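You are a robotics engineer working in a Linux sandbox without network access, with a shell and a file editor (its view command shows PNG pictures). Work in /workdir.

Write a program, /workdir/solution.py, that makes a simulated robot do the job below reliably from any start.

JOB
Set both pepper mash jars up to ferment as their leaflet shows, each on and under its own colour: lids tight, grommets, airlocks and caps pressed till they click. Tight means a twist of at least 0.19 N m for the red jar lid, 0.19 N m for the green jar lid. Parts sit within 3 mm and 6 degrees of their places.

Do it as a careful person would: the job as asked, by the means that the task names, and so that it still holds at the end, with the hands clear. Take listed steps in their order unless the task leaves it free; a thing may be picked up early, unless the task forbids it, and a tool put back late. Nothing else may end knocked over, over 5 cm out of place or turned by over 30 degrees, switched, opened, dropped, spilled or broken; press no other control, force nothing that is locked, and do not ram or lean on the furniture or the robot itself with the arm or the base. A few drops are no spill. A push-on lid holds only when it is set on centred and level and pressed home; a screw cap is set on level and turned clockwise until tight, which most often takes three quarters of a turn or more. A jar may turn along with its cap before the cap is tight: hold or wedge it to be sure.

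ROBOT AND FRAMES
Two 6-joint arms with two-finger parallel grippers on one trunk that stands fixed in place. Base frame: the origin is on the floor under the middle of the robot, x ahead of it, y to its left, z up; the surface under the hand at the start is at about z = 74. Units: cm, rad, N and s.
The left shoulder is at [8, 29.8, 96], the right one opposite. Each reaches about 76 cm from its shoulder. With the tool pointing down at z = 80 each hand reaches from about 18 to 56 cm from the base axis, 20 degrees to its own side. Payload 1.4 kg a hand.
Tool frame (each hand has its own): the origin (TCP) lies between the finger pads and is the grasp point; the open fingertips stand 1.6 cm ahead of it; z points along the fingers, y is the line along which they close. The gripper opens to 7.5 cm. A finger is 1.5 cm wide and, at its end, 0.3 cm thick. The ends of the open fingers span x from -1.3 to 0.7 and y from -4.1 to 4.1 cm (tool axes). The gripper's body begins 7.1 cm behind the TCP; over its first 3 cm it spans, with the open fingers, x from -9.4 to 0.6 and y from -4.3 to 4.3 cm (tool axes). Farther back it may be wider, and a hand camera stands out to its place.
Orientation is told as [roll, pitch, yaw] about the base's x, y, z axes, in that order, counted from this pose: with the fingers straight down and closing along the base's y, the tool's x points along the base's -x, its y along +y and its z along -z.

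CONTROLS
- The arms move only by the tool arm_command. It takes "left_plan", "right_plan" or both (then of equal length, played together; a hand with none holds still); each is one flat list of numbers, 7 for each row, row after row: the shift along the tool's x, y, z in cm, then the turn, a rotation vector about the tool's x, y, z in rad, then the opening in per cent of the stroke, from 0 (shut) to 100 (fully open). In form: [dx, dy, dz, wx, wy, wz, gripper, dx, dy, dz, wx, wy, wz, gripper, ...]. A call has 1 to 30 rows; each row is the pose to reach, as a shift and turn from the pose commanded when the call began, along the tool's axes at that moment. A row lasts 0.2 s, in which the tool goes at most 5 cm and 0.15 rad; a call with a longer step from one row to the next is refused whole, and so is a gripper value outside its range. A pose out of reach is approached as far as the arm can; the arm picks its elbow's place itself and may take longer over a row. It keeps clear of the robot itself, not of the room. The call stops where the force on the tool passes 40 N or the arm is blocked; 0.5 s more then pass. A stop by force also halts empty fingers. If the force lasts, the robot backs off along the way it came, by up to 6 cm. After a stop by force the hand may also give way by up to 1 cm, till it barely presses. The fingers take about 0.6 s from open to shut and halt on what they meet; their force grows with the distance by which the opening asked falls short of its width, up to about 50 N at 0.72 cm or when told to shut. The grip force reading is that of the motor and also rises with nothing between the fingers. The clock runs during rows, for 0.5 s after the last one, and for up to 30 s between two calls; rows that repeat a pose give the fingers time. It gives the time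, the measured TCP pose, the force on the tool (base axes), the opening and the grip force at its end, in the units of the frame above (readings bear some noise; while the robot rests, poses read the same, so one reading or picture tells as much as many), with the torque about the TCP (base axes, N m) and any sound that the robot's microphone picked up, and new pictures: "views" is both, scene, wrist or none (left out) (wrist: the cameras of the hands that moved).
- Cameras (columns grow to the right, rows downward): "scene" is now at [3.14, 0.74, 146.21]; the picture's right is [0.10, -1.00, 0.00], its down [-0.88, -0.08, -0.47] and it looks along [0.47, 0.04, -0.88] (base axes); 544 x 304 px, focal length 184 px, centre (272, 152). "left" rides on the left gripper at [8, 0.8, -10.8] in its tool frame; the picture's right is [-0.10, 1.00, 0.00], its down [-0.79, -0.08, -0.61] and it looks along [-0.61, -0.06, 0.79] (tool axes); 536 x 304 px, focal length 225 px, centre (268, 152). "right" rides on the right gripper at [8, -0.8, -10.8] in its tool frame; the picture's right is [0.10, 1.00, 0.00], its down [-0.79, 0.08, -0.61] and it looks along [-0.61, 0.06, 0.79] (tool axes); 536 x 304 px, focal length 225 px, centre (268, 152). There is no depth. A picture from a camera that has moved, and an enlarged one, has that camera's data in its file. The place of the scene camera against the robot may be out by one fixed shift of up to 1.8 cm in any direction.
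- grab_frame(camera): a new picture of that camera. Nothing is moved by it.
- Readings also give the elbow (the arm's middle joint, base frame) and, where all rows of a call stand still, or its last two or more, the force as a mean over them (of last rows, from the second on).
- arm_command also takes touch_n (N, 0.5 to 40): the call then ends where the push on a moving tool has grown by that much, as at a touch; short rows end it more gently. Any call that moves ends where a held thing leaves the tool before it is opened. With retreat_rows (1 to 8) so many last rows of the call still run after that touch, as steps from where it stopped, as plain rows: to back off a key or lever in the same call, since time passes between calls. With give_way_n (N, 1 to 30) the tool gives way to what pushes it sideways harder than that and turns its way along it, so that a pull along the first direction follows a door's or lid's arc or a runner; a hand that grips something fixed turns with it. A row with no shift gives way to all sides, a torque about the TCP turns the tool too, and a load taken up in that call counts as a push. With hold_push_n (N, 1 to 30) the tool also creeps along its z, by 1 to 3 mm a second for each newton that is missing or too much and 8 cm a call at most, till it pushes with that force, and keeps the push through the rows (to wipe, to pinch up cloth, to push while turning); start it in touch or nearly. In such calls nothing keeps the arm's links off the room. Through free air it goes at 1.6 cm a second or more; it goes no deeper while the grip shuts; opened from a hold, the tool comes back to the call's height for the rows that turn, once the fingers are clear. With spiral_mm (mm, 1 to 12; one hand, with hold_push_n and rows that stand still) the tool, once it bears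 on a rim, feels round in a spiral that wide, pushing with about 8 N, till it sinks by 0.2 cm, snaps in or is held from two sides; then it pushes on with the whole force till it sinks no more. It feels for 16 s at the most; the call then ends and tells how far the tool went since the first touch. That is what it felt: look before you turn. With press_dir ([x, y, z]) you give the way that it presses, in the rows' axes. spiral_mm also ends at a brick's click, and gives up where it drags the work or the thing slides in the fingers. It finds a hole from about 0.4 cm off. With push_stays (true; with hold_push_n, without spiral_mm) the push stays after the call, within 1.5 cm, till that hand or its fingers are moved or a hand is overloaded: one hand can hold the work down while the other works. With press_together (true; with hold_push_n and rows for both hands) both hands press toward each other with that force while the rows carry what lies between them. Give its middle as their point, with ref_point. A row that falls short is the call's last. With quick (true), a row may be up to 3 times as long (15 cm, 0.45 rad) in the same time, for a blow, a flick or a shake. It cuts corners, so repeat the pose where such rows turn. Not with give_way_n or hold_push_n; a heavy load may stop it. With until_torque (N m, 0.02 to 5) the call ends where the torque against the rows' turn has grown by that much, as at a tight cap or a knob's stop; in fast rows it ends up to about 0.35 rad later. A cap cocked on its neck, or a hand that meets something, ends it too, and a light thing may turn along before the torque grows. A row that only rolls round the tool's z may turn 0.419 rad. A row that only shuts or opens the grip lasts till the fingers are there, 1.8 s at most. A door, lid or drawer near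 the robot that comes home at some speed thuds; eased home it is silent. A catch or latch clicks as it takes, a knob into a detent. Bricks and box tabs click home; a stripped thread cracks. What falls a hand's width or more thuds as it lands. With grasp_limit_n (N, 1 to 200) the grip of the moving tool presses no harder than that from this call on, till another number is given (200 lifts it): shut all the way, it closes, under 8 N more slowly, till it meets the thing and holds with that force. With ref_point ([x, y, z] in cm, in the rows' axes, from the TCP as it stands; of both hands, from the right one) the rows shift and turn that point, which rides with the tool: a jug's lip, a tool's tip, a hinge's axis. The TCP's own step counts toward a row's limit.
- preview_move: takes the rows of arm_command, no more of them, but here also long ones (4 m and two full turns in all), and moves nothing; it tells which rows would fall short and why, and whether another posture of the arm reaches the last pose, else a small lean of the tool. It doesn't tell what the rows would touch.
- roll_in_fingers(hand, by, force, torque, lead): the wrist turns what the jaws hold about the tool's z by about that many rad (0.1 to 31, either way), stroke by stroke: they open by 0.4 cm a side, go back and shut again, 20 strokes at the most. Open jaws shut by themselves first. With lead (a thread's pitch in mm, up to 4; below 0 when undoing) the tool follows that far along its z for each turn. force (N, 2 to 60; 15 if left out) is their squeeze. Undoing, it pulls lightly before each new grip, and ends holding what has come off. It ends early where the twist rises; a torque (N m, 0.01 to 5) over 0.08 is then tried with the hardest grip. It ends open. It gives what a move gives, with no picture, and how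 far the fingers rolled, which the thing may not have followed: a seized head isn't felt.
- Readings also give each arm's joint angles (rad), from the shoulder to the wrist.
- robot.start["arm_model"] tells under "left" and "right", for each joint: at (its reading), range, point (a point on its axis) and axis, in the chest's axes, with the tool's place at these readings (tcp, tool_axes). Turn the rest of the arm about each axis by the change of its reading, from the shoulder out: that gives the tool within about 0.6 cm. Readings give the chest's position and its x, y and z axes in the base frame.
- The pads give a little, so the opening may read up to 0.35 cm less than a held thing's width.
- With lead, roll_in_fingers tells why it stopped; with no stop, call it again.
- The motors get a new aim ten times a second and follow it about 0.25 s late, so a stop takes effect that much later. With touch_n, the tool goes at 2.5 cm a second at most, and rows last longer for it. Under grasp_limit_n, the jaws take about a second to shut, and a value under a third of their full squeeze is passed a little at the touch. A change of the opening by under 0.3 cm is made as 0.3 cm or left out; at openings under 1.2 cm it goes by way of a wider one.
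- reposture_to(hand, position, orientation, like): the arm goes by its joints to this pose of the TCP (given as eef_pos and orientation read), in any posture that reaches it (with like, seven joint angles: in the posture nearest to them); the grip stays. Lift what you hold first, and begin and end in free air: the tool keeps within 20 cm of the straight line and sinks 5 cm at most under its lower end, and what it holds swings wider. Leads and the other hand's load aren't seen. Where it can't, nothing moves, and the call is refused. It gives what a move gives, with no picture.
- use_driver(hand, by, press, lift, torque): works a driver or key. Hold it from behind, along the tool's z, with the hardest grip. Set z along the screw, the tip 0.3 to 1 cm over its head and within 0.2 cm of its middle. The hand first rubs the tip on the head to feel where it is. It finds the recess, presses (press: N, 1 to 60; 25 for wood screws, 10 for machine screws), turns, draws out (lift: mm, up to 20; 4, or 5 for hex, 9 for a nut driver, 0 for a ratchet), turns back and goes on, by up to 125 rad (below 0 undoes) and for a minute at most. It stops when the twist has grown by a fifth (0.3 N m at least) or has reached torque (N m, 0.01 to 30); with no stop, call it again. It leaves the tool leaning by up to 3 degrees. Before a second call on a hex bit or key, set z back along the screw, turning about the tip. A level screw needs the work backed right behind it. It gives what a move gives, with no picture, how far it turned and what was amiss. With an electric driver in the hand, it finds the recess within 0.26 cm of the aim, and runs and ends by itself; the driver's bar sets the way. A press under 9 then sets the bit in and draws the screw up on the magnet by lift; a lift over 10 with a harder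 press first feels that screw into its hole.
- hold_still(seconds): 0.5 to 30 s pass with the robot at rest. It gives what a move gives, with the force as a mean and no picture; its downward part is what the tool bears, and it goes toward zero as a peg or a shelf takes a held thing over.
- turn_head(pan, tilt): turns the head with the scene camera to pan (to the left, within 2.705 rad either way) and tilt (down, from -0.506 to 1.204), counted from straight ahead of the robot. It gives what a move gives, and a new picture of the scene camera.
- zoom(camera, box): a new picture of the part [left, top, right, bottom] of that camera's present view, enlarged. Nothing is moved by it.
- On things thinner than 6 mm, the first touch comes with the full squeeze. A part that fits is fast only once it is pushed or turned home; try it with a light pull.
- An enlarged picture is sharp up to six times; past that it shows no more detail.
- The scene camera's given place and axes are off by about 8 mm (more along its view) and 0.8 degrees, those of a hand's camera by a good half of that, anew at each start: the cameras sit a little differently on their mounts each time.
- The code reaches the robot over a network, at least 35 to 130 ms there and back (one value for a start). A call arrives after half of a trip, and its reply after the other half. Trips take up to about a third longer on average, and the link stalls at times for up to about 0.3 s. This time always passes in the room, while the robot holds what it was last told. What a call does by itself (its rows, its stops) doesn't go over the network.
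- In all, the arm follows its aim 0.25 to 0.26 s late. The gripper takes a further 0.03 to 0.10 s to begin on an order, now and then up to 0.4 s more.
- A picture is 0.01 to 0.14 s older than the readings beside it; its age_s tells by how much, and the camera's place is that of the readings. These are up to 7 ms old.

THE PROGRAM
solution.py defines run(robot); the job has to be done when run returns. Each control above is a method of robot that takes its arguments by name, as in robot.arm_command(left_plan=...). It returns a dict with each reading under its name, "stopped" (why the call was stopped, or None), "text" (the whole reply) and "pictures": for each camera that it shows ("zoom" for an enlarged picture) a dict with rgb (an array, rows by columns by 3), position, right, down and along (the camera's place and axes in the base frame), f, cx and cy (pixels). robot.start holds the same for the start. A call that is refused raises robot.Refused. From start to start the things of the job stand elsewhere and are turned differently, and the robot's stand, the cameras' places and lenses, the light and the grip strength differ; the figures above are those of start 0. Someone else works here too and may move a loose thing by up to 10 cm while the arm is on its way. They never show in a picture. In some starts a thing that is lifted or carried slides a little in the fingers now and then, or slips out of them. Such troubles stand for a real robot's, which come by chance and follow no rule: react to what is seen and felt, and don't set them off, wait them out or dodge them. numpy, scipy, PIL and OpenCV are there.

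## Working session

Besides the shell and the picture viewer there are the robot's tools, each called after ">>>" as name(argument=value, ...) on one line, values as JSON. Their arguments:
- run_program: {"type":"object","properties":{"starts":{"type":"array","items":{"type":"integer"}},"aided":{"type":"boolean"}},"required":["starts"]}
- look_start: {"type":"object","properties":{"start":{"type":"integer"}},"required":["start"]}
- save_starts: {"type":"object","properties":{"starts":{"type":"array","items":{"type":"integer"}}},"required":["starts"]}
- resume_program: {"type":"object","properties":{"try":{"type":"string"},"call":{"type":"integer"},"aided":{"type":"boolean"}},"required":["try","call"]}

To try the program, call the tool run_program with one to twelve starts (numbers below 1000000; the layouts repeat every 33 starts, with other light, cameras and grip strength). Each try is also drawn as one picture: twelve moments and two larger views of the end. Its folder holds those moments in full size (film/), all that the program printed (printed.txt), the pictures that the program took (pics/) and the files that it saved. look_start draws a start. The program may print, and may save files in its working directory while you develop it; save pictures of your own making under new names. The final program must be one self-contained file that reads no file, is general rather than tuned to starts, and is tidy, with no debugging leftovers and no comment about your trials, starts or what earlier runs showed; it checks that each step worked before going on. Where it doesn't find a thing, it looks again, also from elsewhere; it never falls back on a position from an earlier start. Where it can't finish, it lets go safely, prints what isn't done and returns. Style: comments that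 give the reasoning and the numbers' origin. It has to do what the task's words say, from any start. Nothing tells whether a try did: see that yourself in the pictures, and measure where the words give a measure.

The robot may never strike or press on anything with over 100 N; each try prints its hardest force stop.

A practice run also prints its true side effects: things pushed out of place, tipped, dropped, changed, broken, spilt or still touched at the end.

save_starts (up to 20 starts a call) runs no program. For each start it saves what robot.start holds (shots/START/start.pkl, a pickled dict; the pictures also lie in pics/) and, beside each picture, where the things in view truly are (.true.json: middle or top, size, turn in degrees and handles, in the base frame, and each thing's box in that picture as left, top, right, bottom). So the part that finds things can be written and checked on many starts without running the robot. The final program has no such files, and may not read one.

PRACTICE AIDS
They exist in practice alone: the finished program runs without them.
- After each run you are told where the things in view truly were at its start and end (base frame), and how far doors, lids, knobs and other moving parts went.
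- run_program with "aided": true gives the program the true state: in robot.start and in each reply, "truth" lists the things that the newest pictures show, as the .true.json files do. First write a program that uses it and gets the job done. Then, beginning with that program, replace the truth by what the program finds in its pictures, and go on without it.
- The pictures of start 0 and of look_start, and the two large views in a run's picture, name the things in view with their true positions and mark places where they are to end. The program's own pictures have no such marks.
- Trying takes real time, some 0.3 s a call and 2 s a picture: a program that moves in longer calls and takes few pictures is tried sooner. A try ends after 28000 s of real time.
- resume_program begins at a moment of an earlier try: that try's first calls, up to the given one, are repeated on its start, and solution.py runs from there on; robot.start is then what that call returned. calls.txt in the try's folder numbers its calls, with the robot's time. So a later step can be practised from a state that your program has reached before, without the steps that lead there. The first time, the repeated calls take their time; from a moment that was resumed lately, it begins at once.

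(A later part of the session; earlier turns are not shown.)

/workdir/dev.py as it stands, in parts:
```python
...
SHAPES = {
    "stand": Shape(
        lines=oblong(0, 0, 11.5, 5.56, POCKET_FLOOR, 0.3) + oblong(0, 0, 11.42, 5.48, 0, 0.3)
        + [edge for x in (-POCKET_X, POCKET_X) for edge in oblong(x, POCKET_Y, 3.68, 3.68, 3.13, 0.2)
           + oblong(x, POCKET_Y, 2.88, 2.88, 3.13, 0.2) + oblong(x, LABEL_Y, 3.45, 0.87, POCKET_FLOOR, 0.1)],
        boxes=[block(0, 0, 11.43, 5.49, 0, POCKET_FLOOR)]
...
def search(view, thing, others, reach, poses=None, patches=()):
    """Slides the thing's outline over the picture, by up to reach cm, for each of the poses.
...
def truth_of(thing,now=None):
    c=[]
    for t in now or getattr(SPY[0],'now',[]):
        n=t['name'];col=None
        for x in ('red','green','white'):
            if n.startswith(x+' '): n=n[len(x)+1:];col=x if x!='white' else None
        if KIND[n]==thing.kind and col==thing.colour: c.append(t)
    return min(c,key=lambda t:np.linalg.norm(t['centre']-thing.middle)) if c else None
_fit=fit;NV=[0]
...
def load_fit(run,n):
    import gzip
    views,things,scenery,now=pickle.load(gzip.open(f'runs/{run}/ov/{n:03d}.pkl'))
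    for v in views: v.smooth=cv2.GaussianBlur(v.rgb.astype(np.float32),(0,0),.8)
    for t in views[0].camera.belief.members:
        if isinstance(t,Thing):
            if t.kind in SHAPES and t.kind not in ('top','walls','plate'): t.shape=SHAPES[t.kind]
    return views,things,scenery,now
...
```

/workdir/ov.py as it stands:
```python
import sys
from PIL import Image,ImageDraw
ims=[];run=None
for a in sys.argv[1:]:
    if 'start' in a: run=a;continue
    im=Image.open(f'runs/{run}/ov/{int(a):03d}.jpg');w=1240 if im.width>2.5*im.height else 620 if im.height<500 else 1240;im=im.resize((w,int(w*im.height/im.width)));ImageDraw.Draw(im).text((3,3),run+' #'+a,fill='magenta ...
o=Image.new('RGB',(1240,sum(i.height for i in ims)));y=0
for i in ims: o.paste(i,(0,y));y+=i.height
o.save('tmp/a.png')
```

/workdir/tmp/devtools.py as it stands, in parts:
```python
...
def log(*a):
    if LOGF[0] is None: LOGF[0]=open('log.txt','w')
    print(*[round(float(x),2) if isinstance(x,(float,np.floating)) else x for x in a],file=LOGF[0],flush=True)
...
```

```bash
cd /workdir && ./py ov.py 027_start17 173 175 176 181; cat src/g_hand.py
```

```text
# ---------------------------------------------------------------------------
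# A hand: where it truly is, and how to move it in spite of its soft joints
# ---------------------------------------------------------------------------

# From the readings while stepping in free air and while pressing on the table: a joint is a
# spring (N m/rad) with friction (N m), which grows by a share of the torque that it bears.
STIFFNESS = np.array([80.0, 80.0, 80.0, 10.0, 10.0, 10.0])
FRICTION = np.array([0.28, 0.26, 0.28, 0.06, 0.055, 0.055])
FRICTION_SHARE = np.array([0.085, 0.085, 0.085, 0.04, 0.085, 0.085])
PULSE_GAIN = np.array([0.4, 0.7, 0.3, 0.1, 0.4, 0.4])  # how much more than a small step its pulse must be
# From pictures of known things: the true angles differ from the read ones by fixed offsets,
# by a slack that changes with the posture, by backlash at the base and by give at the wrist.
OFFSET, SLACK = np.radians([1.0, 1.7, 1.7, 1.7, 1.7, 2.0]), np.radians([0.1, 0.08, 0.1, 0.14, 0.14, 0.14])
BACKLASH, WRIST_GIVE = 0.003, 0.005
FULL_GAP = 7.5
# Rough weights: the link (see links()), how many joints carry it, its middle, and newtons.
WEIGHTS = [(0, 2, (0, 0, 13), 14.0), (1, 3, (0, 0, 12), 10.0), (2, 4, (0, 0, 4), 7.0), (4, 6, (-4.4, 0, -10.5), 11.0)]

# Slices through a finger: height along the tool, its two edges, and its thickness.
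FINGER = np.array([(1.55, -0.3, 0.65, 0.3), (0.8, -1.1, 0.72, 0.42), (0.0, -1.9, 0.8, 0.5), (-1.0, -2.6, 0.9, 0.65),
                   (-2.0, -3.3, 1.0, 1.05), (-3.2, -4.1, 1.15, 1.5), (-4.6, -6.0, 1.3, 2.05), (-6.0, -8.5, 1.4, 2.5)])


def finger_points(gap, grow=0.0):
    """Points on both fingers in the tool's frame: finger, slice, point, coordinate."""
    return np.array([[[(x, s * (gap / 2 + y), z + grow) for x in (far - grow, (far + near) / 2, near + grow)
                       for y in (-grow, thick + grow)] for z, far, near, thick in FINGER] for s in (-1, 1)])


def own_weight(q, side):
    """The torques (N m) with which the joints hold the arm up."""
    frames, screws, total = links(q, side), jacobian(q, side), 0.0
    for link, joints, middle, weight in WEIGHTS:
        lever = np.cross((frames[link] @ np.r_[middle, 1.0])[..., :3], UP)
        total = total + weight * (np.arange(6) < joints) * (screws[..., 2, :] + (lever[..., None] * screws[..., 3:, :]).sum(-2)) / 100
    return total


class Overload(Exception):
    """The hand met something that it should not have met."""


class Hand:
    def __init__(self, robot, belief, name):
        self.robot, self.belief, self.name, self.side = robot, belief, name, SIDE[name]
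        self.error = np.zeros(12)  # offsets, then slack
        self.flank = 0.0  # the way the base joint last turned, -1 to 1
        self.held = self.grasp = self.taken = None  # the part, its grip, and the tool's pose on it at first
        self.load, self.opening = 0.0, FULL_GAP
        self.sounds, self.dropped = "", False
        self.take(robot.start)
        self.aim = self.read
        belief.enrol(self, np.r_[OFFSET, SLACK])
        self.picture = robot.start["pictures"][name]
        mount = inverse(self.read) @ camera_pose(self.picture)
        self.camera = Node(belief, self, self.pose @ mount, spread(0.45, 0.45, 0.4, 0.4))
        self.fingers = [Thing(self, kind, None, self.pose @ shift(y=side * FULL_GAP / 2), np.zeros(6))
                        for kind, side in (("left finger", 1), ("right finger", -1))]

    def take(self, reply):
        """The joint angles are read more finely than the tool's orientation, and its position more finely still."""
        self.gap = reply[self.name + "_finger_gap"]
        self.force, self.moment = np.array(reply[self.name + "_contact_force"]), np.array(reply[self.name + "_moment"])
        q = np.delete(reply[self.name + "_joint angles"], 2)
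        place = forward(q, self.side)[:3, 3]
        self.read_angles = q + 0.8 * np.linalg.pinv((about(place) @ jacobian(q, self.side))[:3], 0.1) @ (reply[self.name + "_eef_pos"] - place)
        self.read = forward(self.read_angles, self.side)
        self.nudge(np.zeros(12))

    def misreading(self, q, flank):
        """True less read joint angles."""
        sag = own_weight(q, self.side) * [0, 0, 0, -WRIST_GIVE, 0, 0]
        return self.error[:6] + self.error[6:] + sag - np.multiply.outer(flank, [BACKLASH, 0, 0, 0, 0, 0])

    def dead_band(self, q, effort=0.0):
        """How far each joint trails its aim."""
        return (FRICTION + FRICTION_SHARE * np.abs(own_weight(q, self.side) + effort)) / STIFFNESS

    def burden(self, q):
        return torques(q, self.side, carry(self.held.local, self.held.pivot), self.load * UP) if self.load else 0.0

    def nudge(self, step):
        self.error += step
        self.angles = self.read_angles + self.misreading(self.read_angles, self.flank)
        self.pose = forward(self.angles, self.side)
        self.screws = jacobian(self.angles, self.side)

    def slopes(self):
        slopes = np.zeros((6, len(self.belief.covariance)))
        slopes[:, self.block] = np.c_[self.screws, self.screws]
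        return slopes

    def reach(self, poses):
        """True joint angles for true poses, and how far the joints keep from their limits (rad).

        A nearly straight elbow has little reach left, so there 9 cm of reach count as one rad.
        Folded past 2.8 rad, the arm meets itself.
        """
        q, margin = solve(poses, self.side)
        read = q - self.error[:6]
        room = np.minimum(read - JOINT_LOW, JOINT_HIGH - [0, 0, 0.25, 0, 0, 0] - read).min(-1)
        bend = np.minimum(q, read)[..., 2] - ELBOW_STRAIGHT
        reserve = (UPPER_ARM + FOREARM) * (1 - np.cos(bend / 2)) * np.sign(bend) / 9
        return q, np.where(q[..., 2] > ELBOW_STRAIGHT, np.minimum(room, reserve), margin - 0.2)

    def send(self, aims, **options):
        """Plays aims for the read joint angles, in as many rows as their steps need."""
        aims = np.clip(np.r_[[solve(self.aim, self.side)[0]], aims], JOINT_LOW + [0.01, 0.01, 0.08, 0.01, 0.01, 0.01], JOINT_HIGH - 0.01)
        poses = forward(aims, self.side)
        steps = inverse(poses[:-1]) @ poses[1:]
        counts = np.maximum(np.linalg.norm(steps[:, :3, 3], axis=1) / 4.6, np.linalg.norm(rotvec(steps[:, :3, :3]), axis=1) / 0.135)
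        poses = forward(np.concatenate([np.linspace(a, b, int(count) + 2)[1:]
                                        for a, b, count in zip(aims, aims[1:], counts)]), self.side)
        for part in np.array_split(poses, -(-len(poses) // 30)):
            rows = inverse(self.aim) @ part
            rows = np.c_[rows[:, :3, 3], rotvec(rows[:, :3, :3]), np.full(len(part), 100 * self.opening / FULL_GAP)]
            reply = self.robot.arm_command(**{self.name + "_plan": rows.ravel().tolist()}, **options)
            self.take(reply)
            self.sounds += str(reply.get("heard") or "")
            self.aim = part[-1]
            if reply["stopped"]:
                self.dropped |= "left the tool" in reply["stopped"]
                self.stay()
                raise Overload(reply["stopped"])

    def stay(self):
        """A stop leaves the robot with an aim that it doesn't tell, so it is given a known one."""
        self.aim = self.read
        try:
            self.take(self.robot.reposture_to(
                hand=self.name, position=self.aim[:3, 3].tolist(), like=np.insert(self.read_angles, 2, 0).tolist(),
                orientation=Rotation.from_matrix(self.aim[:3, :3] @ TOOL_DOWN).as_euler("xyz").tolist()))
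        except self.robot.Refused:
            pass  # the unknown aim is less than a centimetre from here

    def move(self, aims, steps):
        """Plays the aims, and books what the steps of the joints do to their backlash and slack."""
        start = self.read_angles[0]
        try:
            self.send(aims)
        finally:
            for step in steps[:, 0] + (self.read_angles[0] - start - steps[:, 0].sum()) / len(steps):
                self.flank = np.clip(self.flank + step / BACKLASH, -1, 1)
            keep = 0.95 * np.exp(-np.abs(steps).sum(0).max() / 0.3)
            self.error[6:] *= keep
            self.belief.loosen(self, np.r_[np.full(6, 1e-4), SLACK * np.sqrt(1 - keep ** 2)], np.repeat([1.0, keep], 6))
            self.nudge(np.zeros(12))

    def follow(self, path, push=0.0, at=(0.0, 0.0, 0.0)):
        """Goes through true joint angles, one set a row, leading each joint by its dead band.

        Meanwhile a point of the tool is to push down with so many newtons.
        Just aiming lower would also push sideways, by half as much.
        """
        steps = np.diff(np.r_[[self.angles], path], axis=0)
        ways, flanks = [np.zeros(6)], [self.flank]
        for step in steps:
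            ways.append(np.clip(ways[-1] + step / 0.002, -1, 1))
            flanks.append(np.clip(flanks[-1] + step[0] / 0.001, -1, 1))
        effort = torques(path, self.side, at, -np.multiply.outer(push, UP)) + self.burden(path)
        leads = self.dead_band(path, effort) * ways[1:]
        self.move(path - self.misreading(path, np.array(flanks[1:])) + leads + effort / STIFFNESS, steps)

    def jog(self, step):
        """Moves some joints a little and rests all of them in the middle of their dead bands.

        A short pulse lands within 3 mrad; a slow ramp sticks and slips, and scatters twice as far.
        """
        burden = self.burden(self.angles)
        rest = self.read_angles + step + burden / STIFFNESS
        pulse = np.sign(step) * (self.dead_band(self.angles, burden) + 0.002) + np.clip(PULSE_GAIN * step, -0.01, 0.01)
        self.move(np.array([rest + pulse, rest]), step[None])

    def glide(self, *poses, speed=8.0):
        """Goes straight through the poses at so many cm/s, easing off at the end."""
        path, start = [], self.pose
        for pose in poses:
            step = offset_from(pose, start, np.zeros(3))
            rows = int(np.ceil(max(np.linalg.norm(step[:3]), 15 * np.linalg.norm(step[3:])) / (0.2 * speed) + 0.01))
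            share = np.arange(1, rows + 1) / rows
            if pose is poses[-1]:
                share = np.sin(np.arange(1, rows + 2) / (rows + 1) * np.pi / 2)
            path.append(between(start, pose, share))
            start = pose
        self.follow(solve(np.concatenate(path), self.side)[0])

    def shoulder_step(self, angles, point, height):
        """The step of the shoulder alone that takes a point of the tool to the height."""
        step = np.zeros(6)
        for _ in range(2):
            place = carry(forward(angles + step, self.side), point)
            step[1] += (height - place[2]) / (about(place) @ jacobian(angles + step, self.side))[2, 1]
        return step

    def take_aim(self, goal, point, over, within=0.05):
        """Hovers so that sink() will land a point of the tool where the goal has it.

        A move of all joints scatters by a millimetre, since the big ones stick and slip. So
        the wrist makes the last corrections, and then only the shoulder moves.
        Tells whether the hand had to move.
        """
        height = carry(goal, point)[2]
        scale = np.r_[within, within, 0.01, np.radians([1.2, 1.2, 0.8])]
        for attempt in range(10):
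            landing = self.angles + self.shoulder_step(self.angles, point, height)
            miss = offset_from(goal, forward(landing, self.side), point) / scale
            if max(np.hypot(*miss[:2]) / (1 + attempt / 10), *np.abs(miss[3:]) / (1 + attempt / 3)) < 1:
                break
            slopes = about(carry(goal, point)) @ jacobian(landing, self.side) / scale[:, None]
            step = np.linalg.lstsq(slopes, miss, rcond=None)[0]
            step[np.abs(step) < [0.012, 0, 0.014, 0, 0, 0]] = 0
            free = [1, 3, 4, 5]
            step[free] += np.linalg.lstsq(slopes[:, free], miss - slopes @ step, rcond=None)[0]
            step[np.abs(step) < [0, 9, 0, 0.0013, 0.0013, 0.005]] = 0
            if abs(carry(forward(self.angles + step, self.side), point)[2] - height - over) > 0.5 * over:
                step += self.shoulder_step(self.angles + step, point, height + over)
            self.jog(step)
        return attempt > 0

    def sink(self, point, height, within=0.08, stride=0.9):
        """Takes a point of the tool up or down to the height by the shoulder alone.

        Tells whether it got there; on what is in the way it presses with about 2 N.
        """
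        for _ in range(6):
            before = carry(self.pose, point)[2]
            if abs(height - before) < within:
                return True
            way = np.clip(height - before, -stride, stride)
            self.jog(self.shoulder_step(self.angles, point, before + way))
            if abs(way) > 0.3 and (carry(self.pose, point)[2] - before) / way < 0.25:
                break
        return False

    def grip(self, opening, force=None):
        self.opening = float(np.clip(opening, 0, FULL_GAP))
        self.send(solve(self.aim, self.side)[0][None], **({"grasp_limit_n": force} if force else {}))

    def finger_hulls(self):
        """For each finger the corners of two convex pieces that enclose it."""
        fingers = carry(self.pose, finger_points(self.gap, 0.08 + 2 * self.camera.doubt(self)))
        return [[finger[part].reshape(-1, 3) for part in (slice(0, 4), slice(3, 8))] for finger in fingers]
```

View /workdir/tmp/a.png

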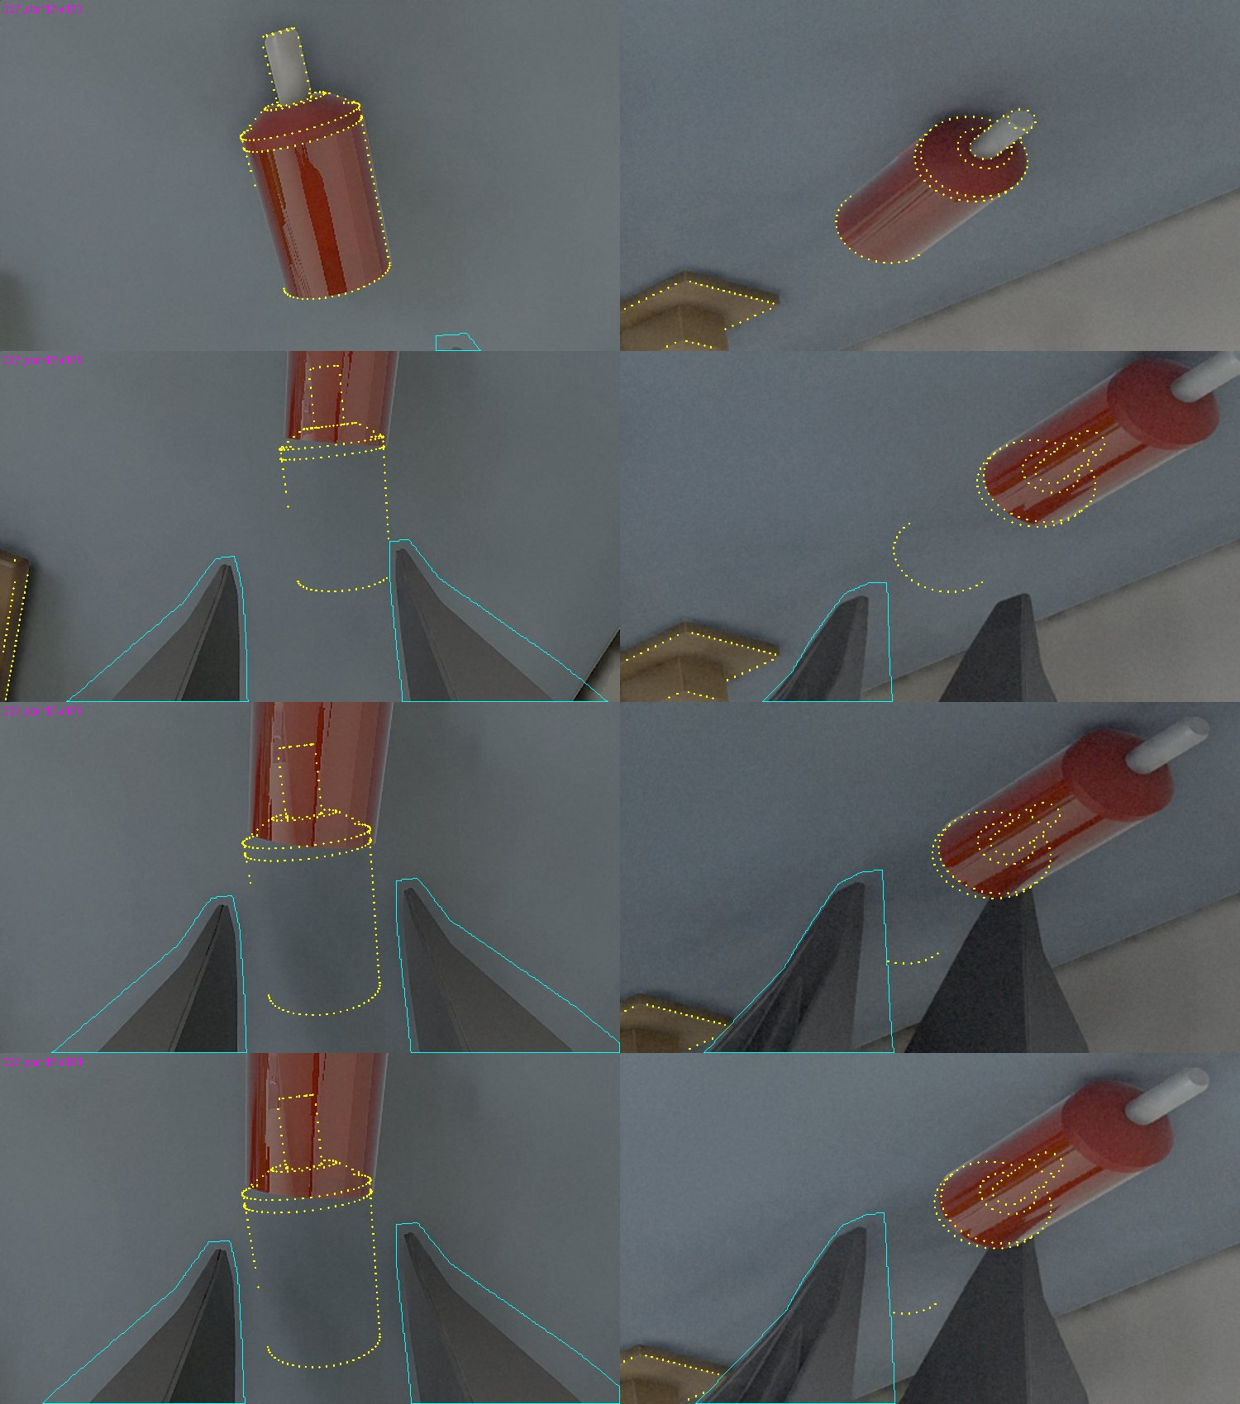

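```bash
cd /workdir && grep -l "left the tool" runs/*/log.txt; grep -B5 -A4 "left the tool" runs/*/log.txt | grep -v "^--" | cut -c6-210 | grep -v "look t" | head -70; grep -c SLID runs/02[3-7]*/log.txt | grep -v ":0"
```

```text
runs/021_start4/log.txt
runs/025_start10/log.txt
runs/025_start9/log.txt
021_start4/log.txt-== green grommet t510 call 444
021_start4/log.txt-  pick green grommet [35.24  2.24 74.65] left [ 0.99 30.    1.    0.99] w 2.38 #69
021_start4/log.txt-    picked gap 1.95 hold err [-0.04  0.05  0.08 -1.1   0.1   0.07] t522
021_start4/log.txt-  at seat left lean 31 gap 1.95 stroke 0 r 58
021_start4/log.txt-   [524] heard thud
021_start4/log.txt:   [524] STOP stopped in row 7 (left hand): the held thing left the tool; the commanded pose is now the measured one
021_start4/log.txt:TROUBLE stopped in row 7 (left hand): the held thing left the tool; the commanded pose is now the measured one #72 call 457 ['bring', 'travel', 'follow', 'move', 'send', 'send']
021_start4/log.txt-survey #74 t530 missing []
021_start4/log.txt-== green grommet t530 call 466
021_start4/log.txt-  pick green grommet [34.71  2.51 74.75] left [ 1.35 30.    1.    1.  ] w 2.38 #74
021_start4/log.txt-    picked gap 1.89 hold err [ 0.04  0.    0.06 -0.88  0.02 -0.13] t546
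025_start10/log.txt-  sunk(aim 1, 2) False t69 est [-23.93  20.76] z 0.11 tilt 4.3  
025_start10/log.txt-survey #15 t80 missing []
025_start10/log.txt-== red jar t80 call 53
025_start10/log.txt-  pick red jar [35.8  20.83 78.57] left [ 1.15 45.    0.    0.92] #15
025_start10/log.txt-    jar yaw-hand: est 5.0 true 3.3
025_start10/log.txt:   [100] STOP stopped in row 4 (left hand): the held thing left the tool; the commanded pose is now the measured one
025_start10/log.txt:TROUBLE stopped in row 4 (left hand): the held thing left the tool; the commanded pose is now the measured one #17 call 68 ['bring', 'fetch', 'pick_up', 'pick_up', 'glide', 'follow', 'm
025_start10/log.txt-    SLID #18 [ 2.72  0.    1.62 -0.    5.97  0.  ]
025_start10/log.txt-survey #20 t123 missing []
025_start10/log.txt-== red jar t123 call 91
025_start10/log.txt-  pick red jar [43.98 27.   78.58] left [ 1.3  45.    0.    0.92] #20
025_start10/log.txt-survey #63 t366 missing ['stand']
025_start10/log.txt-== red weight t366 call 319
025_start10/log.txt-  pick weight [59.74  1.19 82.07] right [ 2.46 45.    0.    0.96] #63
025_start10/log.txt-TROUBLE the weight is not where it should be #65 call 326 ['bring', 'fetch', 'pick_up', 'pick_up', 'see', 'see']
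025_start10/log.txt-   [379] heard crash, thud
025_start10/log.txt:   [379] STOP stopped in row 16 (right hand): the held thing left the tool; the commanded pose is now the measured one
025_start10/log.txt-survey #67 t382 missing ['stand']
025_start10/log.txt-== red weight t382 call 336
025_start10/log.txt-  pick weight [56.27  1.05 80.46] right [ 2.68 45.    0.    0.96] #67
025_start10/log.txt-    second look #69 [np.float32(0.54)]
025_start9/log.txt-    SLID #245 [ 0.75 -0.   -1.2   0.   -0.    0.  ]
025_start9/log.txt-TROUBLE the green lid has slid in the fingers #245 call 1454 ['bring', 'fetch', 'pick_up', 'pick_up', 'see', 'see']
025_start9/log.txt-survey #248 t1444 missing []
025_start9/log.txt-== green lid t1444 call 1470
025_start9/log.txt-  pick green lid [39.73  3.45 74.87] right [ 1.67 45.    0.    0.95] #248
025_start9/log.txt:   [1466] STOP stopped in row 1 (right hand): the held thing left the tool; the commanded pose is now the measured one
025_start9/log.txt:TROUBLE stopped in row 1 (right hand): the held thing left the tool; the commanded pose is now the measured one #250 call 1483 ['bring', 'fetch', 'pick_up', 'pick_up', 'close_on', 'close
025_start9/log.txt-survey #252 t1473 missing ['red jar']
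025_start9/log.txt-== green lid t1473 call 1489
025_start9/log.txt-  pick green lid [40.09  1.84 74.87] right [ 2.04 45.    0.    0.95] #252
025_start9/log.txt-TROUBLE the fingers missed the green lid #254 call 1506 ['bring', 'fetch', 'pick_up', 'pick_up', 'close_on', 'close_on']
runs/025_start10/log.txt:2
runs/025_start2/log.txt:2
runs/025_start9/log.txt:9
runs/027_start40/log.txt:1
```

```bash
cd /workdir && ./py ov.py 027_start40 130 131 132; grep -A12 "SLID #131" runs/027_start40/log.txt | cut -c1-170; grep "hold err" runs/02[67]*/log.txt | python3 -c "
import sys,re,numpy as np
for l in sys.stdin:
    v=np.array(re.search(r'hold err \[(.*?)\]',l)[1].split(),float)
    if np.linalg.norm(v[:3])>0.3 or abs(v[3:]).max()>4: print(l.strip()[5:150])
"
```

```text
    SLID #131 [ -1.17  -0.     2.21   0.   -23.88  -0.  ]
TROUBLE the green airlock has slid in the fingers #131 call 760 ['bring', 'fetch', 'pick_up', 'pick_up', 'see', 'see']
survey #134 t912 missing []
== green airlock t912 call 777
  pick green airlock [28.4  36.11 75.69] left [ 1.27 55.    0.    1.  ] #134
    picked gap 3.3 hold err [-0.08 -0.01 -0.26 -0.67 -0.78  0.11] t932
  at seat left lean 56 gap 3.3 stroke 0 r 50
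  look t939 est [-0.29 -0.01] z 2.83 tilt 0.3 | true [-0.4  0. ] z 2.90 tilt 1/0 #139 met 0.84 0.91
  look t941 est [0.05 0.17] z 2.13 tilt 0.1 | true [0.  0.2] z 2.20 tilt 0/0 #140 met 0.84 0.92
  look t946 est [0.09 0.05] z 2.17 tilt 0.2 | true [0. 0.] z 2.30 tilt 0/0 #141 met 0.84 0.92
  look t950 est [ 0.15 -0.01] z 2.26 tilt 0.4 | true [0.1 0. ] z 2.30 tilt 0/0 #142 met 0.84 0.94
  sunk(aim 0, 5) True t956 est [0.08 0.01] z 0.58 tilt 1.3  
    push 8 z -0.11
026_start10/log.txt:    picked gap 3.9 hold err [ 0.06 -0.14 -0.45  0.83  0.61 -0.18] t1069
026_start12/log.txt:    picked gap 3.25 hold err [-0.   -0.   -0.33 -0.02  0.13 -0.64] t741
026_start12/log.txt:    picked gap 2.08 hold err [-0.35  0.23  0.12 -0.89  0.3   0.27] t828
026_start12/log.txt:    picked gap 2.13 hold err [-0.38  0.34 -0.14  0.78 -0.45  0.32] t887
026_start12/log.txt:    picked gap 3.9 hold err [-0.4   0.55 -0.39  0.12  0.8  -0.45] t1147
026_start6/log.txt:    picked gap 5.49 hold err [ 0.02 -0.   -0.39  0.29  0.61  0.42] t242
026_start8/log.txt:    picked gap 4.78 hold err [-0.18  0.29 -0.2  -0.03 -0.27  0.06] t91
026_start8/log.txt:    picked gap 1.99 hold err [-0.49 -0.16 -0.27 -0.21 -0.28  0.08] t546
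026_start8/log.txt:    picked gap 3.93 hold err [ 0.18 -0.31 -0.07  0.18 -0.18 -0.05] t928
026_start9/log.txt:    picked gap 0.76 hold err [ 0.14  0.01 -0.4  -0.32 -1.98 -0.86] t724
027_start15/log.txt:    picked gap 1.36 hold err [ 0.24 -0.2  -0.17 -1.05 -0.29 -0.37] t223
027_start15/log.txt:    picked gap 2.09 hold err [ 0.04 -0.02  0.3  -0.38  0.27  0.09] t1013
027_start34/log.txt:    picked gap 5.47 hold err [-0.18  0.12 -0.23  0.42  0.31 -0.05] t374
027_start35/log.txt:    picked gap 3.28 hold err [  0.04  -0.03   0.71 -26.86  -3.9   -0.49] t754
027_start35/log.txt:    picked gap 3.25 hold err [  0.09  -0.02  -0.24 -29.09   0.49  -0.27] t844
027_start44/log.txt:    picked gap 3.26 hold err [-0.02 -0.    0.7   0.09 -0.5   0.62] t876
027_start44/log.txt:    picked gap 3.29 hold err [ 0.02 -0.02  0.61  0.67  0.66 -0.8 ] t911
027_start44/log.txt:    picked gap 3.15 hold err [-0.71 -0.32  0.19 -0.92 -1.02  0.23] t978
027_start44/log.txt:    picked gap 3.29 hold err [-0.21 -0.11 -0.2  -0.07  0.2  -0.44] t1007
027_start44/log.txt:    picked gap 3.89 hold err [ 0.47  0.07 -0.05  0.37  1.45  0.13] t1236
```

View /workdir/tmp/a.png

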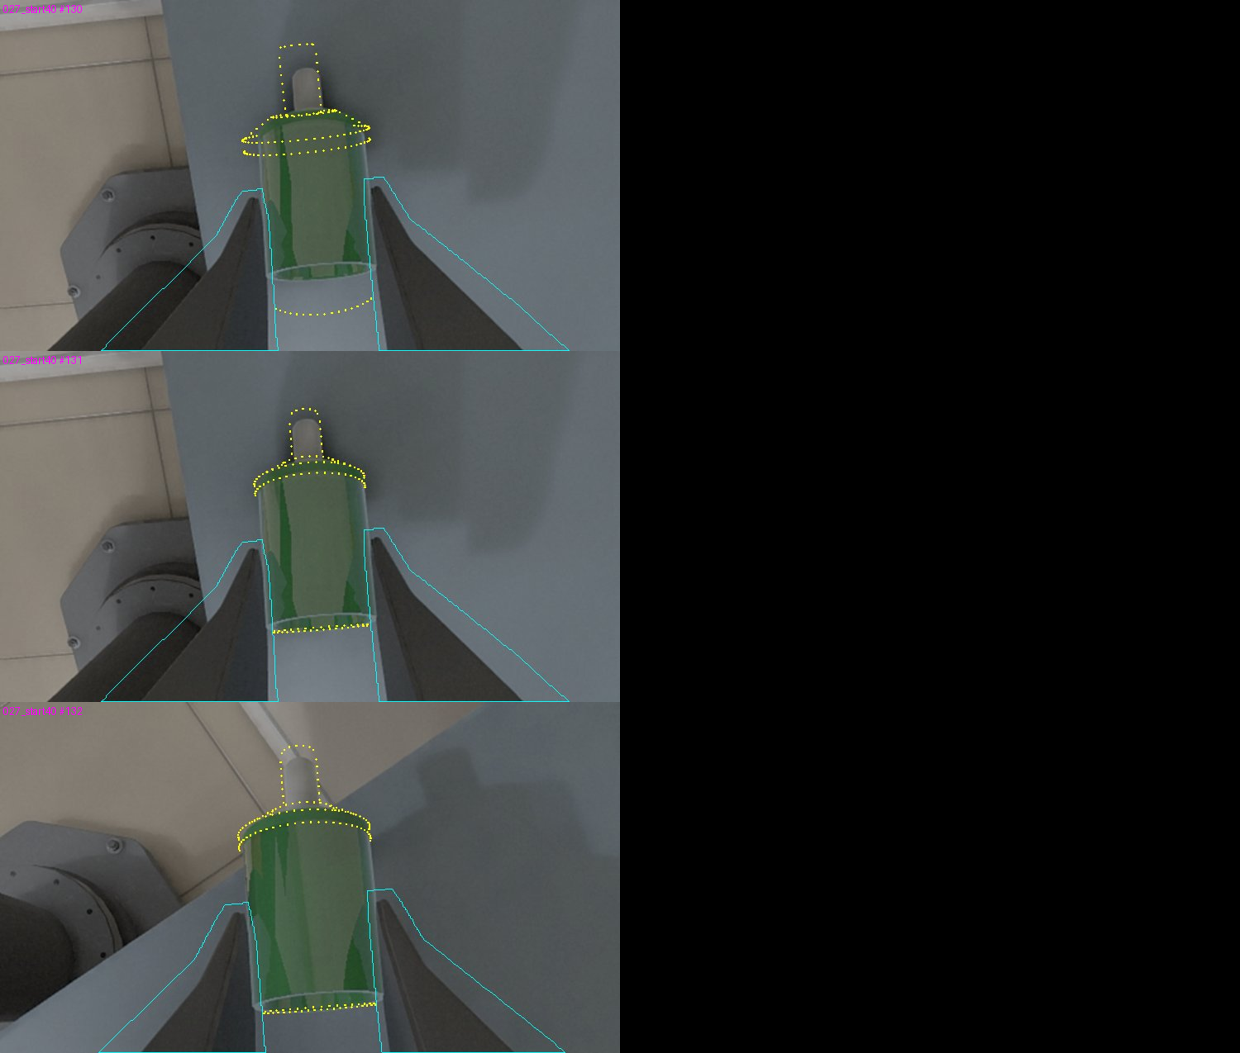

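```bash
cd /workdir && python3 - <<'EOF'
import glob,re,numpy as np
for d in sorted(glob.glob('runs/02[67]_start*')):
    cur=[];out=[]
    for l in list(open(d+'/log.txt'))+['== x']:
        if l.startswith('=='):
            if cur: out.append('n%d med %d end %s'%(len(cur),np.median(cur),' '.join(map(str,cur[-7:]))))
            cur=[]
        m=re.match(r'\s+twist (.*) z',l)
        if m: cur+=list(map(int,m[1].split()))
    print(d[5:],' | '.join(out))
EOF
grep -h "heard" runs/02[67]*/log.txt | sed 's/.*heard//' | sort | uniq -c; grep -h STOP runs/02[67]*/log.txt | sed 's/.*hand): //' | sort | uniq -c
```

```text
026_start10 n73 med 15 end 13 22 30 34 36 33 46 | n75 med 14 end 15 18 28 35 34 42 44
026_start12 n72 med 12 end 16 12 19 34 35 33 42 | n76 med 12 end 27 32 37 27 41 39 47
026_start14 n74 med 11 end 20 35 33 37 39 38 55 | n75 med 12 end 21 27 24 36 41 37 42
026_start6 n74 med 14 end 21 34 43 38 41 42 53 | n76 med 11 end 25 32 40 31 36 40 40
026_start8 n76 med 11 end 23 21 25 28 33 36 43 | n77 med 11 end 28 35 40 38 41 41 68
026_start9 n73 med 15 end 29 29 34 40 43 42 63 | n72 med 13 end 24 22 33 40 38 42 47
027_start14 n76 med 12 end 30 28 42 30 33 41 36 | n75 med 11 end 23 25 36 35 32 37 41
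027_start15 n77 med 12 end 21 18 33 40 37 42 42 | n77 med 11 end 26 28 40 28 38 40 112
027_start16 n71 med 12 end 15 22 27 29 33 37 43 | n78 med 12 end 23 29 35 39 41 36 46
027_start17 n73 med 12 end 22 31 38 39 40 40 61 | n74 med 11 end 18 29 36 35 39 40 70
027_start18 n75 med 15 end 29 34 38 44 37 44 46 | n71 med 15 end 16 28 27 32 35 37 44
027_start19 n76 med 12 end 33 31 38 41 35 36 77 | n71 med 11 end 11 14 19 30 32 38 42
027_start33 n75 med 10 end 13 15 26 29 33 36 41 | n73 med 12 end 7 17 28 32 29 39 43
027_start34 n76 med 13 end 25 35 37 33 39 38 39 | n74 med 14 end 25 26 29 34 34 39 49
027_start35 n74 med 13 end 19 34 37 33 38 41 43 | n74 med 13 end 29 26 30 34 37 38 48
027_start40 n75 med 11 end 34 30 39 39 36 39 44 | n75 med 12 end 15 12 25 31 28 37 42
027_start44 n75 med 14 end 15 22 29 30 33 40 44 | n73 med 13 end 14 21 27 27 36 37 43
027_start9 n74 med 15 end 20 32 27 35 38 42 45 | n74 med 12 end 26 29 29 39 37 35 45
    104  snap
      1 the arm was blocked (hand on something outside); the commanded pose is now the measured one
```

```bash
cd /workdir && grep -h "twist" runs/027_start15/log.txt | tail -3; grep -h "twist" runs/027_start19/log.txt | sed -n 4,6p;  grep -h "twist" runs/027_start17/log.txt | tail -2; cat > tmp/met.py <<'EOF'
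import sys,glob,pickle,re
from dev import *
from multiprocessing import Pool
def job(a):
    run,n=a
    views,things,scenery,now=load_fit(run,n)
    hands=[m for m in views[0].camera.belief.members if isinstance(m,Hand)]
    scene=not isinstance(views[0].camera.parent,Hand)
    m=_fit(views,things,scenery,None) if scene else None
    if scene: return [(run,n,'scene',t.kind,v,np.linalg.norm((t.middle-truth_of(t,now)['centre'])[:2]) if truth_of(t,now) else -1) for t,v in m.items() if not isinstance(t.parent,Thing)]
    return []
from dev import _fit
jobs=[]
for d in sorted(glob.glob('runs/02[67]_start*')):
    for l in open(d+'/log.txt'):
        m=re.match(r'survey #(\d+)',l)
        if m and int(m[1])>4: jobs.append((d[5:],int(m[1])-1))
with Pool(2) as p: R=sum(p.map(job,jobs),[])
for k in SHAPES:
    a=np.array([r[4:] for r in R if r[3]==k])
    if len(a): print(k,len(a),'right',np.quantile(a[a[:,1]<2.5,0],[0,.05,.5]),'wrong',a[a[:,1]>2.5,0])
EOF
./py tmp/met.py
```

```text
    twist 11 12 13 6 10 10 11 13 12 12 12 9 z 7.54
    twist 10 14 16 11 9 14 11 9 20 27 26 28 40 z 7.42
    twist 28 38 40 112 z 7.52
    twist 10 14 9 12 11 13 12 11 12 14 10 11 12 10 z 7.76
    twist 14 10 11 14 11 10 11 12 12 16 12 28 28 33 31 38 z 7.65
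    twist 41 35 36 77 z 7.67
    twist 11 12 12 12 12 8 7 10 14 9 18 18 29 36 z 7.56
    twist 35 39 40 70 z 7.62
stand 56 right [0.51 0.7  0.87] wrong [0.88]
rack 112 right [0.69 0.8  0.88] wrong [0.92 0.94]
jar 7 right [0.57 0.57 0.61] wrong [0. 0.]
weight 8 right [0.72 0.72 0.76] wrong []
lid 10 right [0.87 0.88 0.91] wrong []
grommet 13 right [0.75 0.78 0.85] wrong [0. 0. 0.]
airlock 23 right [0.6  0.63 0.73] wrong [0.   0.31 0.  ]
bell 54 right [0.75 0.78 0.83] wrong [0.55 0.  ]
cap 79 right [0.72 0.76 0.82] wrong []
leaflet 56 right [0.52 0.53 0.73] wrong []
```

```bash
cd /workdir && cat > tmp/met2.py <<'EOF'
import sys,glob,pickle,re
from dev import *
from dev import _fit
from multiprocessing import Pool
def job(a):
    run,n0,name,mid=a;out=[]
    for n in range(n0+1,n0+6):
        try: views,things,scenery,now=load_fit(run,n)
        except Exception: break
        if not isinstance(views[0].camera.parent,Hand): break
        c=[t for t in things if t.name==name]
        if not c: break
        part=min(c,key=lambda t:np.linalg.norm(t.middle-mid));held=isinstance(part.parent,Hand)
        m=_fit(views,things,scenery,[part]);t=truth_of(part,now)
        others=[(o.middle-truth_of(o,now)['centre'])[:2] for o in things if o is not part and 'finger' not in o.kind and truth_of(o,now) and not isinstance(o.parent,(Thing,Hand))]
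        e=np.linalg.norm((part.middle-t['centre'])[:2]-(np.median(others,0) if others else 0)) if t else -1
        out.append((run,n,part.kind,held,m.get(part,-1),e))
        if held: break
    return out
jobs=[]
for d in sorted(glob.glob('runs/027_start*')):
    for l in open(d+'/log.txt'):
        m=re.match(r'  pick (.*?) \[(.*?)\].*#(\d+)',l)
        if m: jobs.append((d[5:],int(m[3]),m[1],np.array(m[2].split(),float)))
with Pool(2) as p: R=sum(p.map(job,jobs),[])
pickle.dump(R,open('/tmp/met2.pkl','wb'))
for k in SHAPES:
  for h in (False,True):
    r=[x for x in R if x[2]==k and x[3]==h]
    if r:
        a=np.array([x[4:] for x in r]);print(k,'held' if h else '',len(a),np.quantile(a[a[:,1]<2,0],[0,.02,.1,.5]),'low:',[(x[0][9:],x[1],round(float(x[4]),2),round(float(x[5]),1)) for x in r if x[4]<(0.35 if k=='jar' else .58)])
EOF
time ./py tmp/met2.py
```

```text
jar  79 [0.3  0.31 0.36 0.56] low: [('14', 26, 0.34, 0.4), ('14', 27, 0.34, 0.4), ('16', 11, 0.32, 0.8), ('16', 33, 0.31, 0.1), ('17', 45, 0.33, 0.2), ('34', 11, 0.3, 0.4), ('40', 11, 0.0, 7.6), ('40', 12, 0.0, 7.6), ('9', 19, 0.0, 6.6), ('9', 20, 0.04, 6.3)]
jar held 25 [0.33 0.35 0.38 0.59] low: [('16', 14, 0.33, 0.7)]
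weight  81 [0.28 0.42 0.66 0.75] low: [('15', 47, 0.42, 0.5), ('15', 48, 0.28, 0.5), ('44', 39, 0.41, 0.5), ('44', 40, 0.46, 0.5), ('44', 41, 0.46, 0.5)]
weight held 27 [0.55 0.61 0.68 0.78] low: [('44', 42, 0.55, 0.6)]
lid  75 [0.75 0.78 0.85 0.93] low: []
lid held 25 [0.8  0.81 0.82 0.93] low: []
grommet  82 [0.54 0.81 0.91 0.94] low: [('33', 11, 0.37, 8.6), ('33', 12, 0.0, 8.6), ('33', 13, 0.28, 11.2), ('33', 81, 0.0, 11.2), ('33', 82, 0.0, 11.2), ('34', 85, 0.0, 9.3), ('34', 86, 0.0, 9.3), ('40', 80, 0.0, 25.9), ('40', 81, 0.0, 25.9), ('40', 96, 0.54, 0.1)]
grommet held 24 [0.63 0.67 0.73 0.82] low: []
airlock  162 [0.47 0.53 0.68 0.82] low: [('17', 174, 0.0, 5.8), ('17', 175, 0.38, 4.1), ('17', 176, 0.37, 4.1), ('17', 179, 0.27, 4.1), ('17', 180, 0.32, 4.1), ('17', 181, 0.33, 4.1), ('35', 129, 0.53, 0.5), ('35', 130, 0.47, 0.5), ('35', 134, 0.5, 0.6), ('35', 135, 0.47, 0.6)]
airlock held 52 [0.   0.48 0.7  0.84] low: [('15', 140, 0.53, 1.0), ('40', 130, 0.0, 0.3), ('44', 133, 0.49, 1.1)]
bell  81 [0.61 0.64 0.73 0.85] low: []
bell held 27 [0.75 0.76 0.8  0.91] low: []
cap  75 [0.78 0.79 0.84 0.92] low: []
cap held 25 [0.8  0.84 0.91 0.93] low: []
real	1m29.466s
user	2m52.728s
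sys	0m1.412s
```

```bash
cd /workdir && ./py ov.py 027_start15 48 027_start44 40 027_start35 130 027_start16 33
```

```text
(no output)
```

View /workdir/tmp/a.png

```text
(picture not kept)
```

```bash
cd /workdir && ls tmp | tr '\n' ' ' && cat src/a_head.py && cat mock.py | head -90
```

```text
P.json a.png al.py b.png b5.png b6.png b7.png b8.png ba.py bb.py bc.py bd.py be.py bf.py bg.py bh.py bi.py bj.py bk.py bl.py bm.py cal.pkl cal.py calib_prog.py col.py cr.py db.py devtools.py e1.py e10.py e2.py e3.py e4.py e5.py e6.py e7.py e8.py e9.py ed.py em.pkl em.py em2.py err.py f.png f1.py fcal.py fing.pkl fing.py finger.py head.py jg.py jp.py k.py ld.py loc.pkl loc_all.py maps.pkl met.py met2.py mkmaps.py mos.py mv.py nz.py o1.txt o2.txt pl.py plate.py prev.pkl prof.py q1.py q2.py q3.py q4.py q5.py q6.py q7.py q8.py raw.py room.py rz.py rz_airlock.png rz_bell.png rz_cap.png rz_grommet.png rz_jar.png rz_lid.png rz_weight.png scenes.pkl scenes.py shapes_p.py sheet.py simple.py sl.py st.py stiff.py stiff2.py sv.py sv1.png sv10.png sv12.png sv13.png sv14.png sv2.png sv3.png sv4.png sv5.png sv6.png sv8.png sv9.png t1.py t2.py t3.py t4.py t5.py tr.py v.py wr.py x.py """Sets both pepper mash jars up to ferment, in the order of their leaflet.

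The scene camera finds the parts. From then on one Kalman filter keeps the poses of all
parts, the cameras' mounts and the errors of the arms' joints, and every picture of a hand
camera corrects it by the edges of the parts' known shapes. Each part is picked up with a
lean of the hand that also reaches its place, or else is first put down nearer.
"""
from contextlib import contextmanager

import cv2
import numpy as np
from scipy.spatial.distance import cdist
from scipy.spatial.transform import Rotation
"""Smoke test without the simulator: ./py mock.py START [file]. Ideal arm, logged scene tiles, wrist fits faked."""
import sys,os,runpy,pickle,numpy as np,shutil,time
from scipy.spatial.transform import Rotation
s=int(sys.argv[1]);src=os.path.abspath(sys.argv[2] if sys.argv[2:] else 'solution.py')
name,mos,T=[x for x in pickle.load(open('tmp/scenes.pkl','rb')) if x[0].endswith('start%d'%s)][0]
start=pickle.load(open(f'shots/{s}/start.pkl','rb'))
shutil.rmtree('/tmp/mock',ignore_errors=True);os.makedirs('/tmp/mock');os.chdir('/tmp/mock')
G={'__name__':'sol'};exec(compile(open(src).read(),'solution.py','exec'),G);globals().update({k:v for k,v in G.items() if k[0]!='_' and k not in('s','T','start','name','mos','src')})
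import cv2
class Mock:
    class Refused(Exception): pass
    def __init__(m):
        m.start=start;m.t=0;m.cmd={};m.q={};m.gap={};m.mount={};m.pics=0
        for h in SIDE:
            M=frame(Rotation.from_euler('xyz',start[h+'_orientation']).as_matrix()@TOOL_DOWN,start[h+'_eef_pos']);m.cmd[h]=M;m.q[h]=solve(M,SIDE[h])[0];m.gap[h]=7.5;m.mount[h]=inverse(M)@camera_pose(start['pictures'][h])
    def reply(m,**k):
        r=dict(clock=m.t,stopped=None,text='',pictures={},**k)
        for h in SIDE:
            M=forward(m.q[h],SIDE[h]);r.update({h+'_eef_pos':M[:3,3],h+'_orientation':Rotation.from_matrix(M[:3,:3]@TOOL_DOWN).as_euler('xyz'),h+'_finger_gap':m.gap[h],h+'_joint angles':np.insert(m.q[h],2,0).round(3).tolist(),h+'_contact_force':[0,0,0],h+'_mean force':[0,0,0],h+'_moment':[0,0,.1 if m.t%60<50 else .6],h+'_grasp_force':0})
        return r
    def arm_command(m,**k):
        n=0
        for h in SIDE:
            if h+'_plan' not in k: continue
            rows=np.reshape(k[h+'_plan'],(-1,7));n=len(rows);assert n<=30;prev=m.cmd[h];base=prev
            for r in rows:
                M=base@frame(rotmat(r[3:6]),r[:3]);d=inverse(prev)@M;assert np.linalg.norm(d[:3,3])<=5 and np.linalg.norm(rotvec(d[:3,:3]))<=.15 and 0<=r[6]<=100,(d,r)
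                q,mg=solve(M,SIDE[h]);assert mg>0,'unreachable';hd=[x for x in BENCH[0].hands if x.name==h][0];q=q-EFF[0]/STIFFNESS;db=hd.dead_band(q,EFF[0]);m.q[h]=np.clip(m.q[h],q-db,q+db);prev=M
            m.cmd[h]=prev;g=rows[-1,6]*.075
            if g==0 and m.gap[h]>0:
                b=BENCH[0];hand=[x for x in b.hands if x.name==h][0];p=min([p for p in b.known if p.kind in STANDING],key=lambda p:abs(p.shape.distance(carry(inverse(p.pose),hand.pose[:3,3]))))
                g=min(m.gap[h],max([.9]+[x.width for x in STANDING[p.kind] if m.gap[h]>x.width-.2])-.1) if p.shape.distance(carry(inverse(p.pose),carry(hand.pose,PINCH)))<0.3 else 0
            m.gap[h]=g
        m.t+=.2*n+.6
        return m.reply(heard='snap')
    def reposture_to(m,**k): return m.reply()
    def hold_still(m,seconds): m.t+=seconds;return m.reply()
    def pic(m,cam,box=None):
        m.pics+=1;m.t+=.1
        if cam=='scene':
            f=mos['f']/4;W,H=544,304;p=dict(mos)
        else:
            C=forward(m.q[cam],SIDE[cam])@m.mount[cam];f=start['pictures'][cam]['f'];W,H=536,304;p=dict(position=C[:3,3],right=C[:3,0],down=C[:3,1],along=C[:3,2])
        l,t,r,b=box or (0,0,W,H);assert 0<=l<r<=W and 0<=t<b<=H,box;k=W/(r-l);p.update(f=f*k,cx=(W/2-l)*k,cy=(H/2-t)*k);p['rgb']=np.full((H,W,3),90,np.uint8)
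        if cam=='scene':
            z=p['f']/mos['f'];p['rgb']=cv2.warpAffine(cv2.GaussianBlur(mos['rgb'],(0,0),max(.3/z-.3,.01)),np.array([[z,0,p['cx']-z*mos['cx']+z/2-.5],[0,z,p['cy']-z*mos['cy']+z/2-.5]]),(W,H),borderValue=(90,85,80))
        return p
    def zoom(m,camera,box): return dict(pictures={'zoom':m.pic(camera,box)})
    def grab_frame(m,camera): return dict(pictures={camera:m.pic(camera)})
    def turn_head(m,pan,tilt): r=m.reply();r['pictures']={'scene':m.pic('scene')};return r
EFF=[0];_fo=Hand.follow
def fo(h,path,push=0.,at=(0,0,0)):
    EFF[0]=h.burden(path[-1]);return _fo(h,path,0.,at)
Hand.follow=fo
BENCH=[];init=Bench.__init__
def binit(b,*a): BENCH.append(b);init(b,*a)
Bench.__init__=binit
key='_fit' if '_fit' in G else 'fit';real=G[key]
def fake(views,things,scenery,*a,**k):
    if views[0].width>600 and BENCH[0].robot.start is start and M.t<25: return real(views,things,scenery,*a,**k)
    views[0].camera.belief.covariance*=.3;return {t:.8 for t in things}
G[key]=fake;M=Mock();t0=time.time()
try: G['run'](M)
finally: print('sim %.0f s, %d pictures, real %.0f s'%(M.t,M.pics,time.time()-t0))
```

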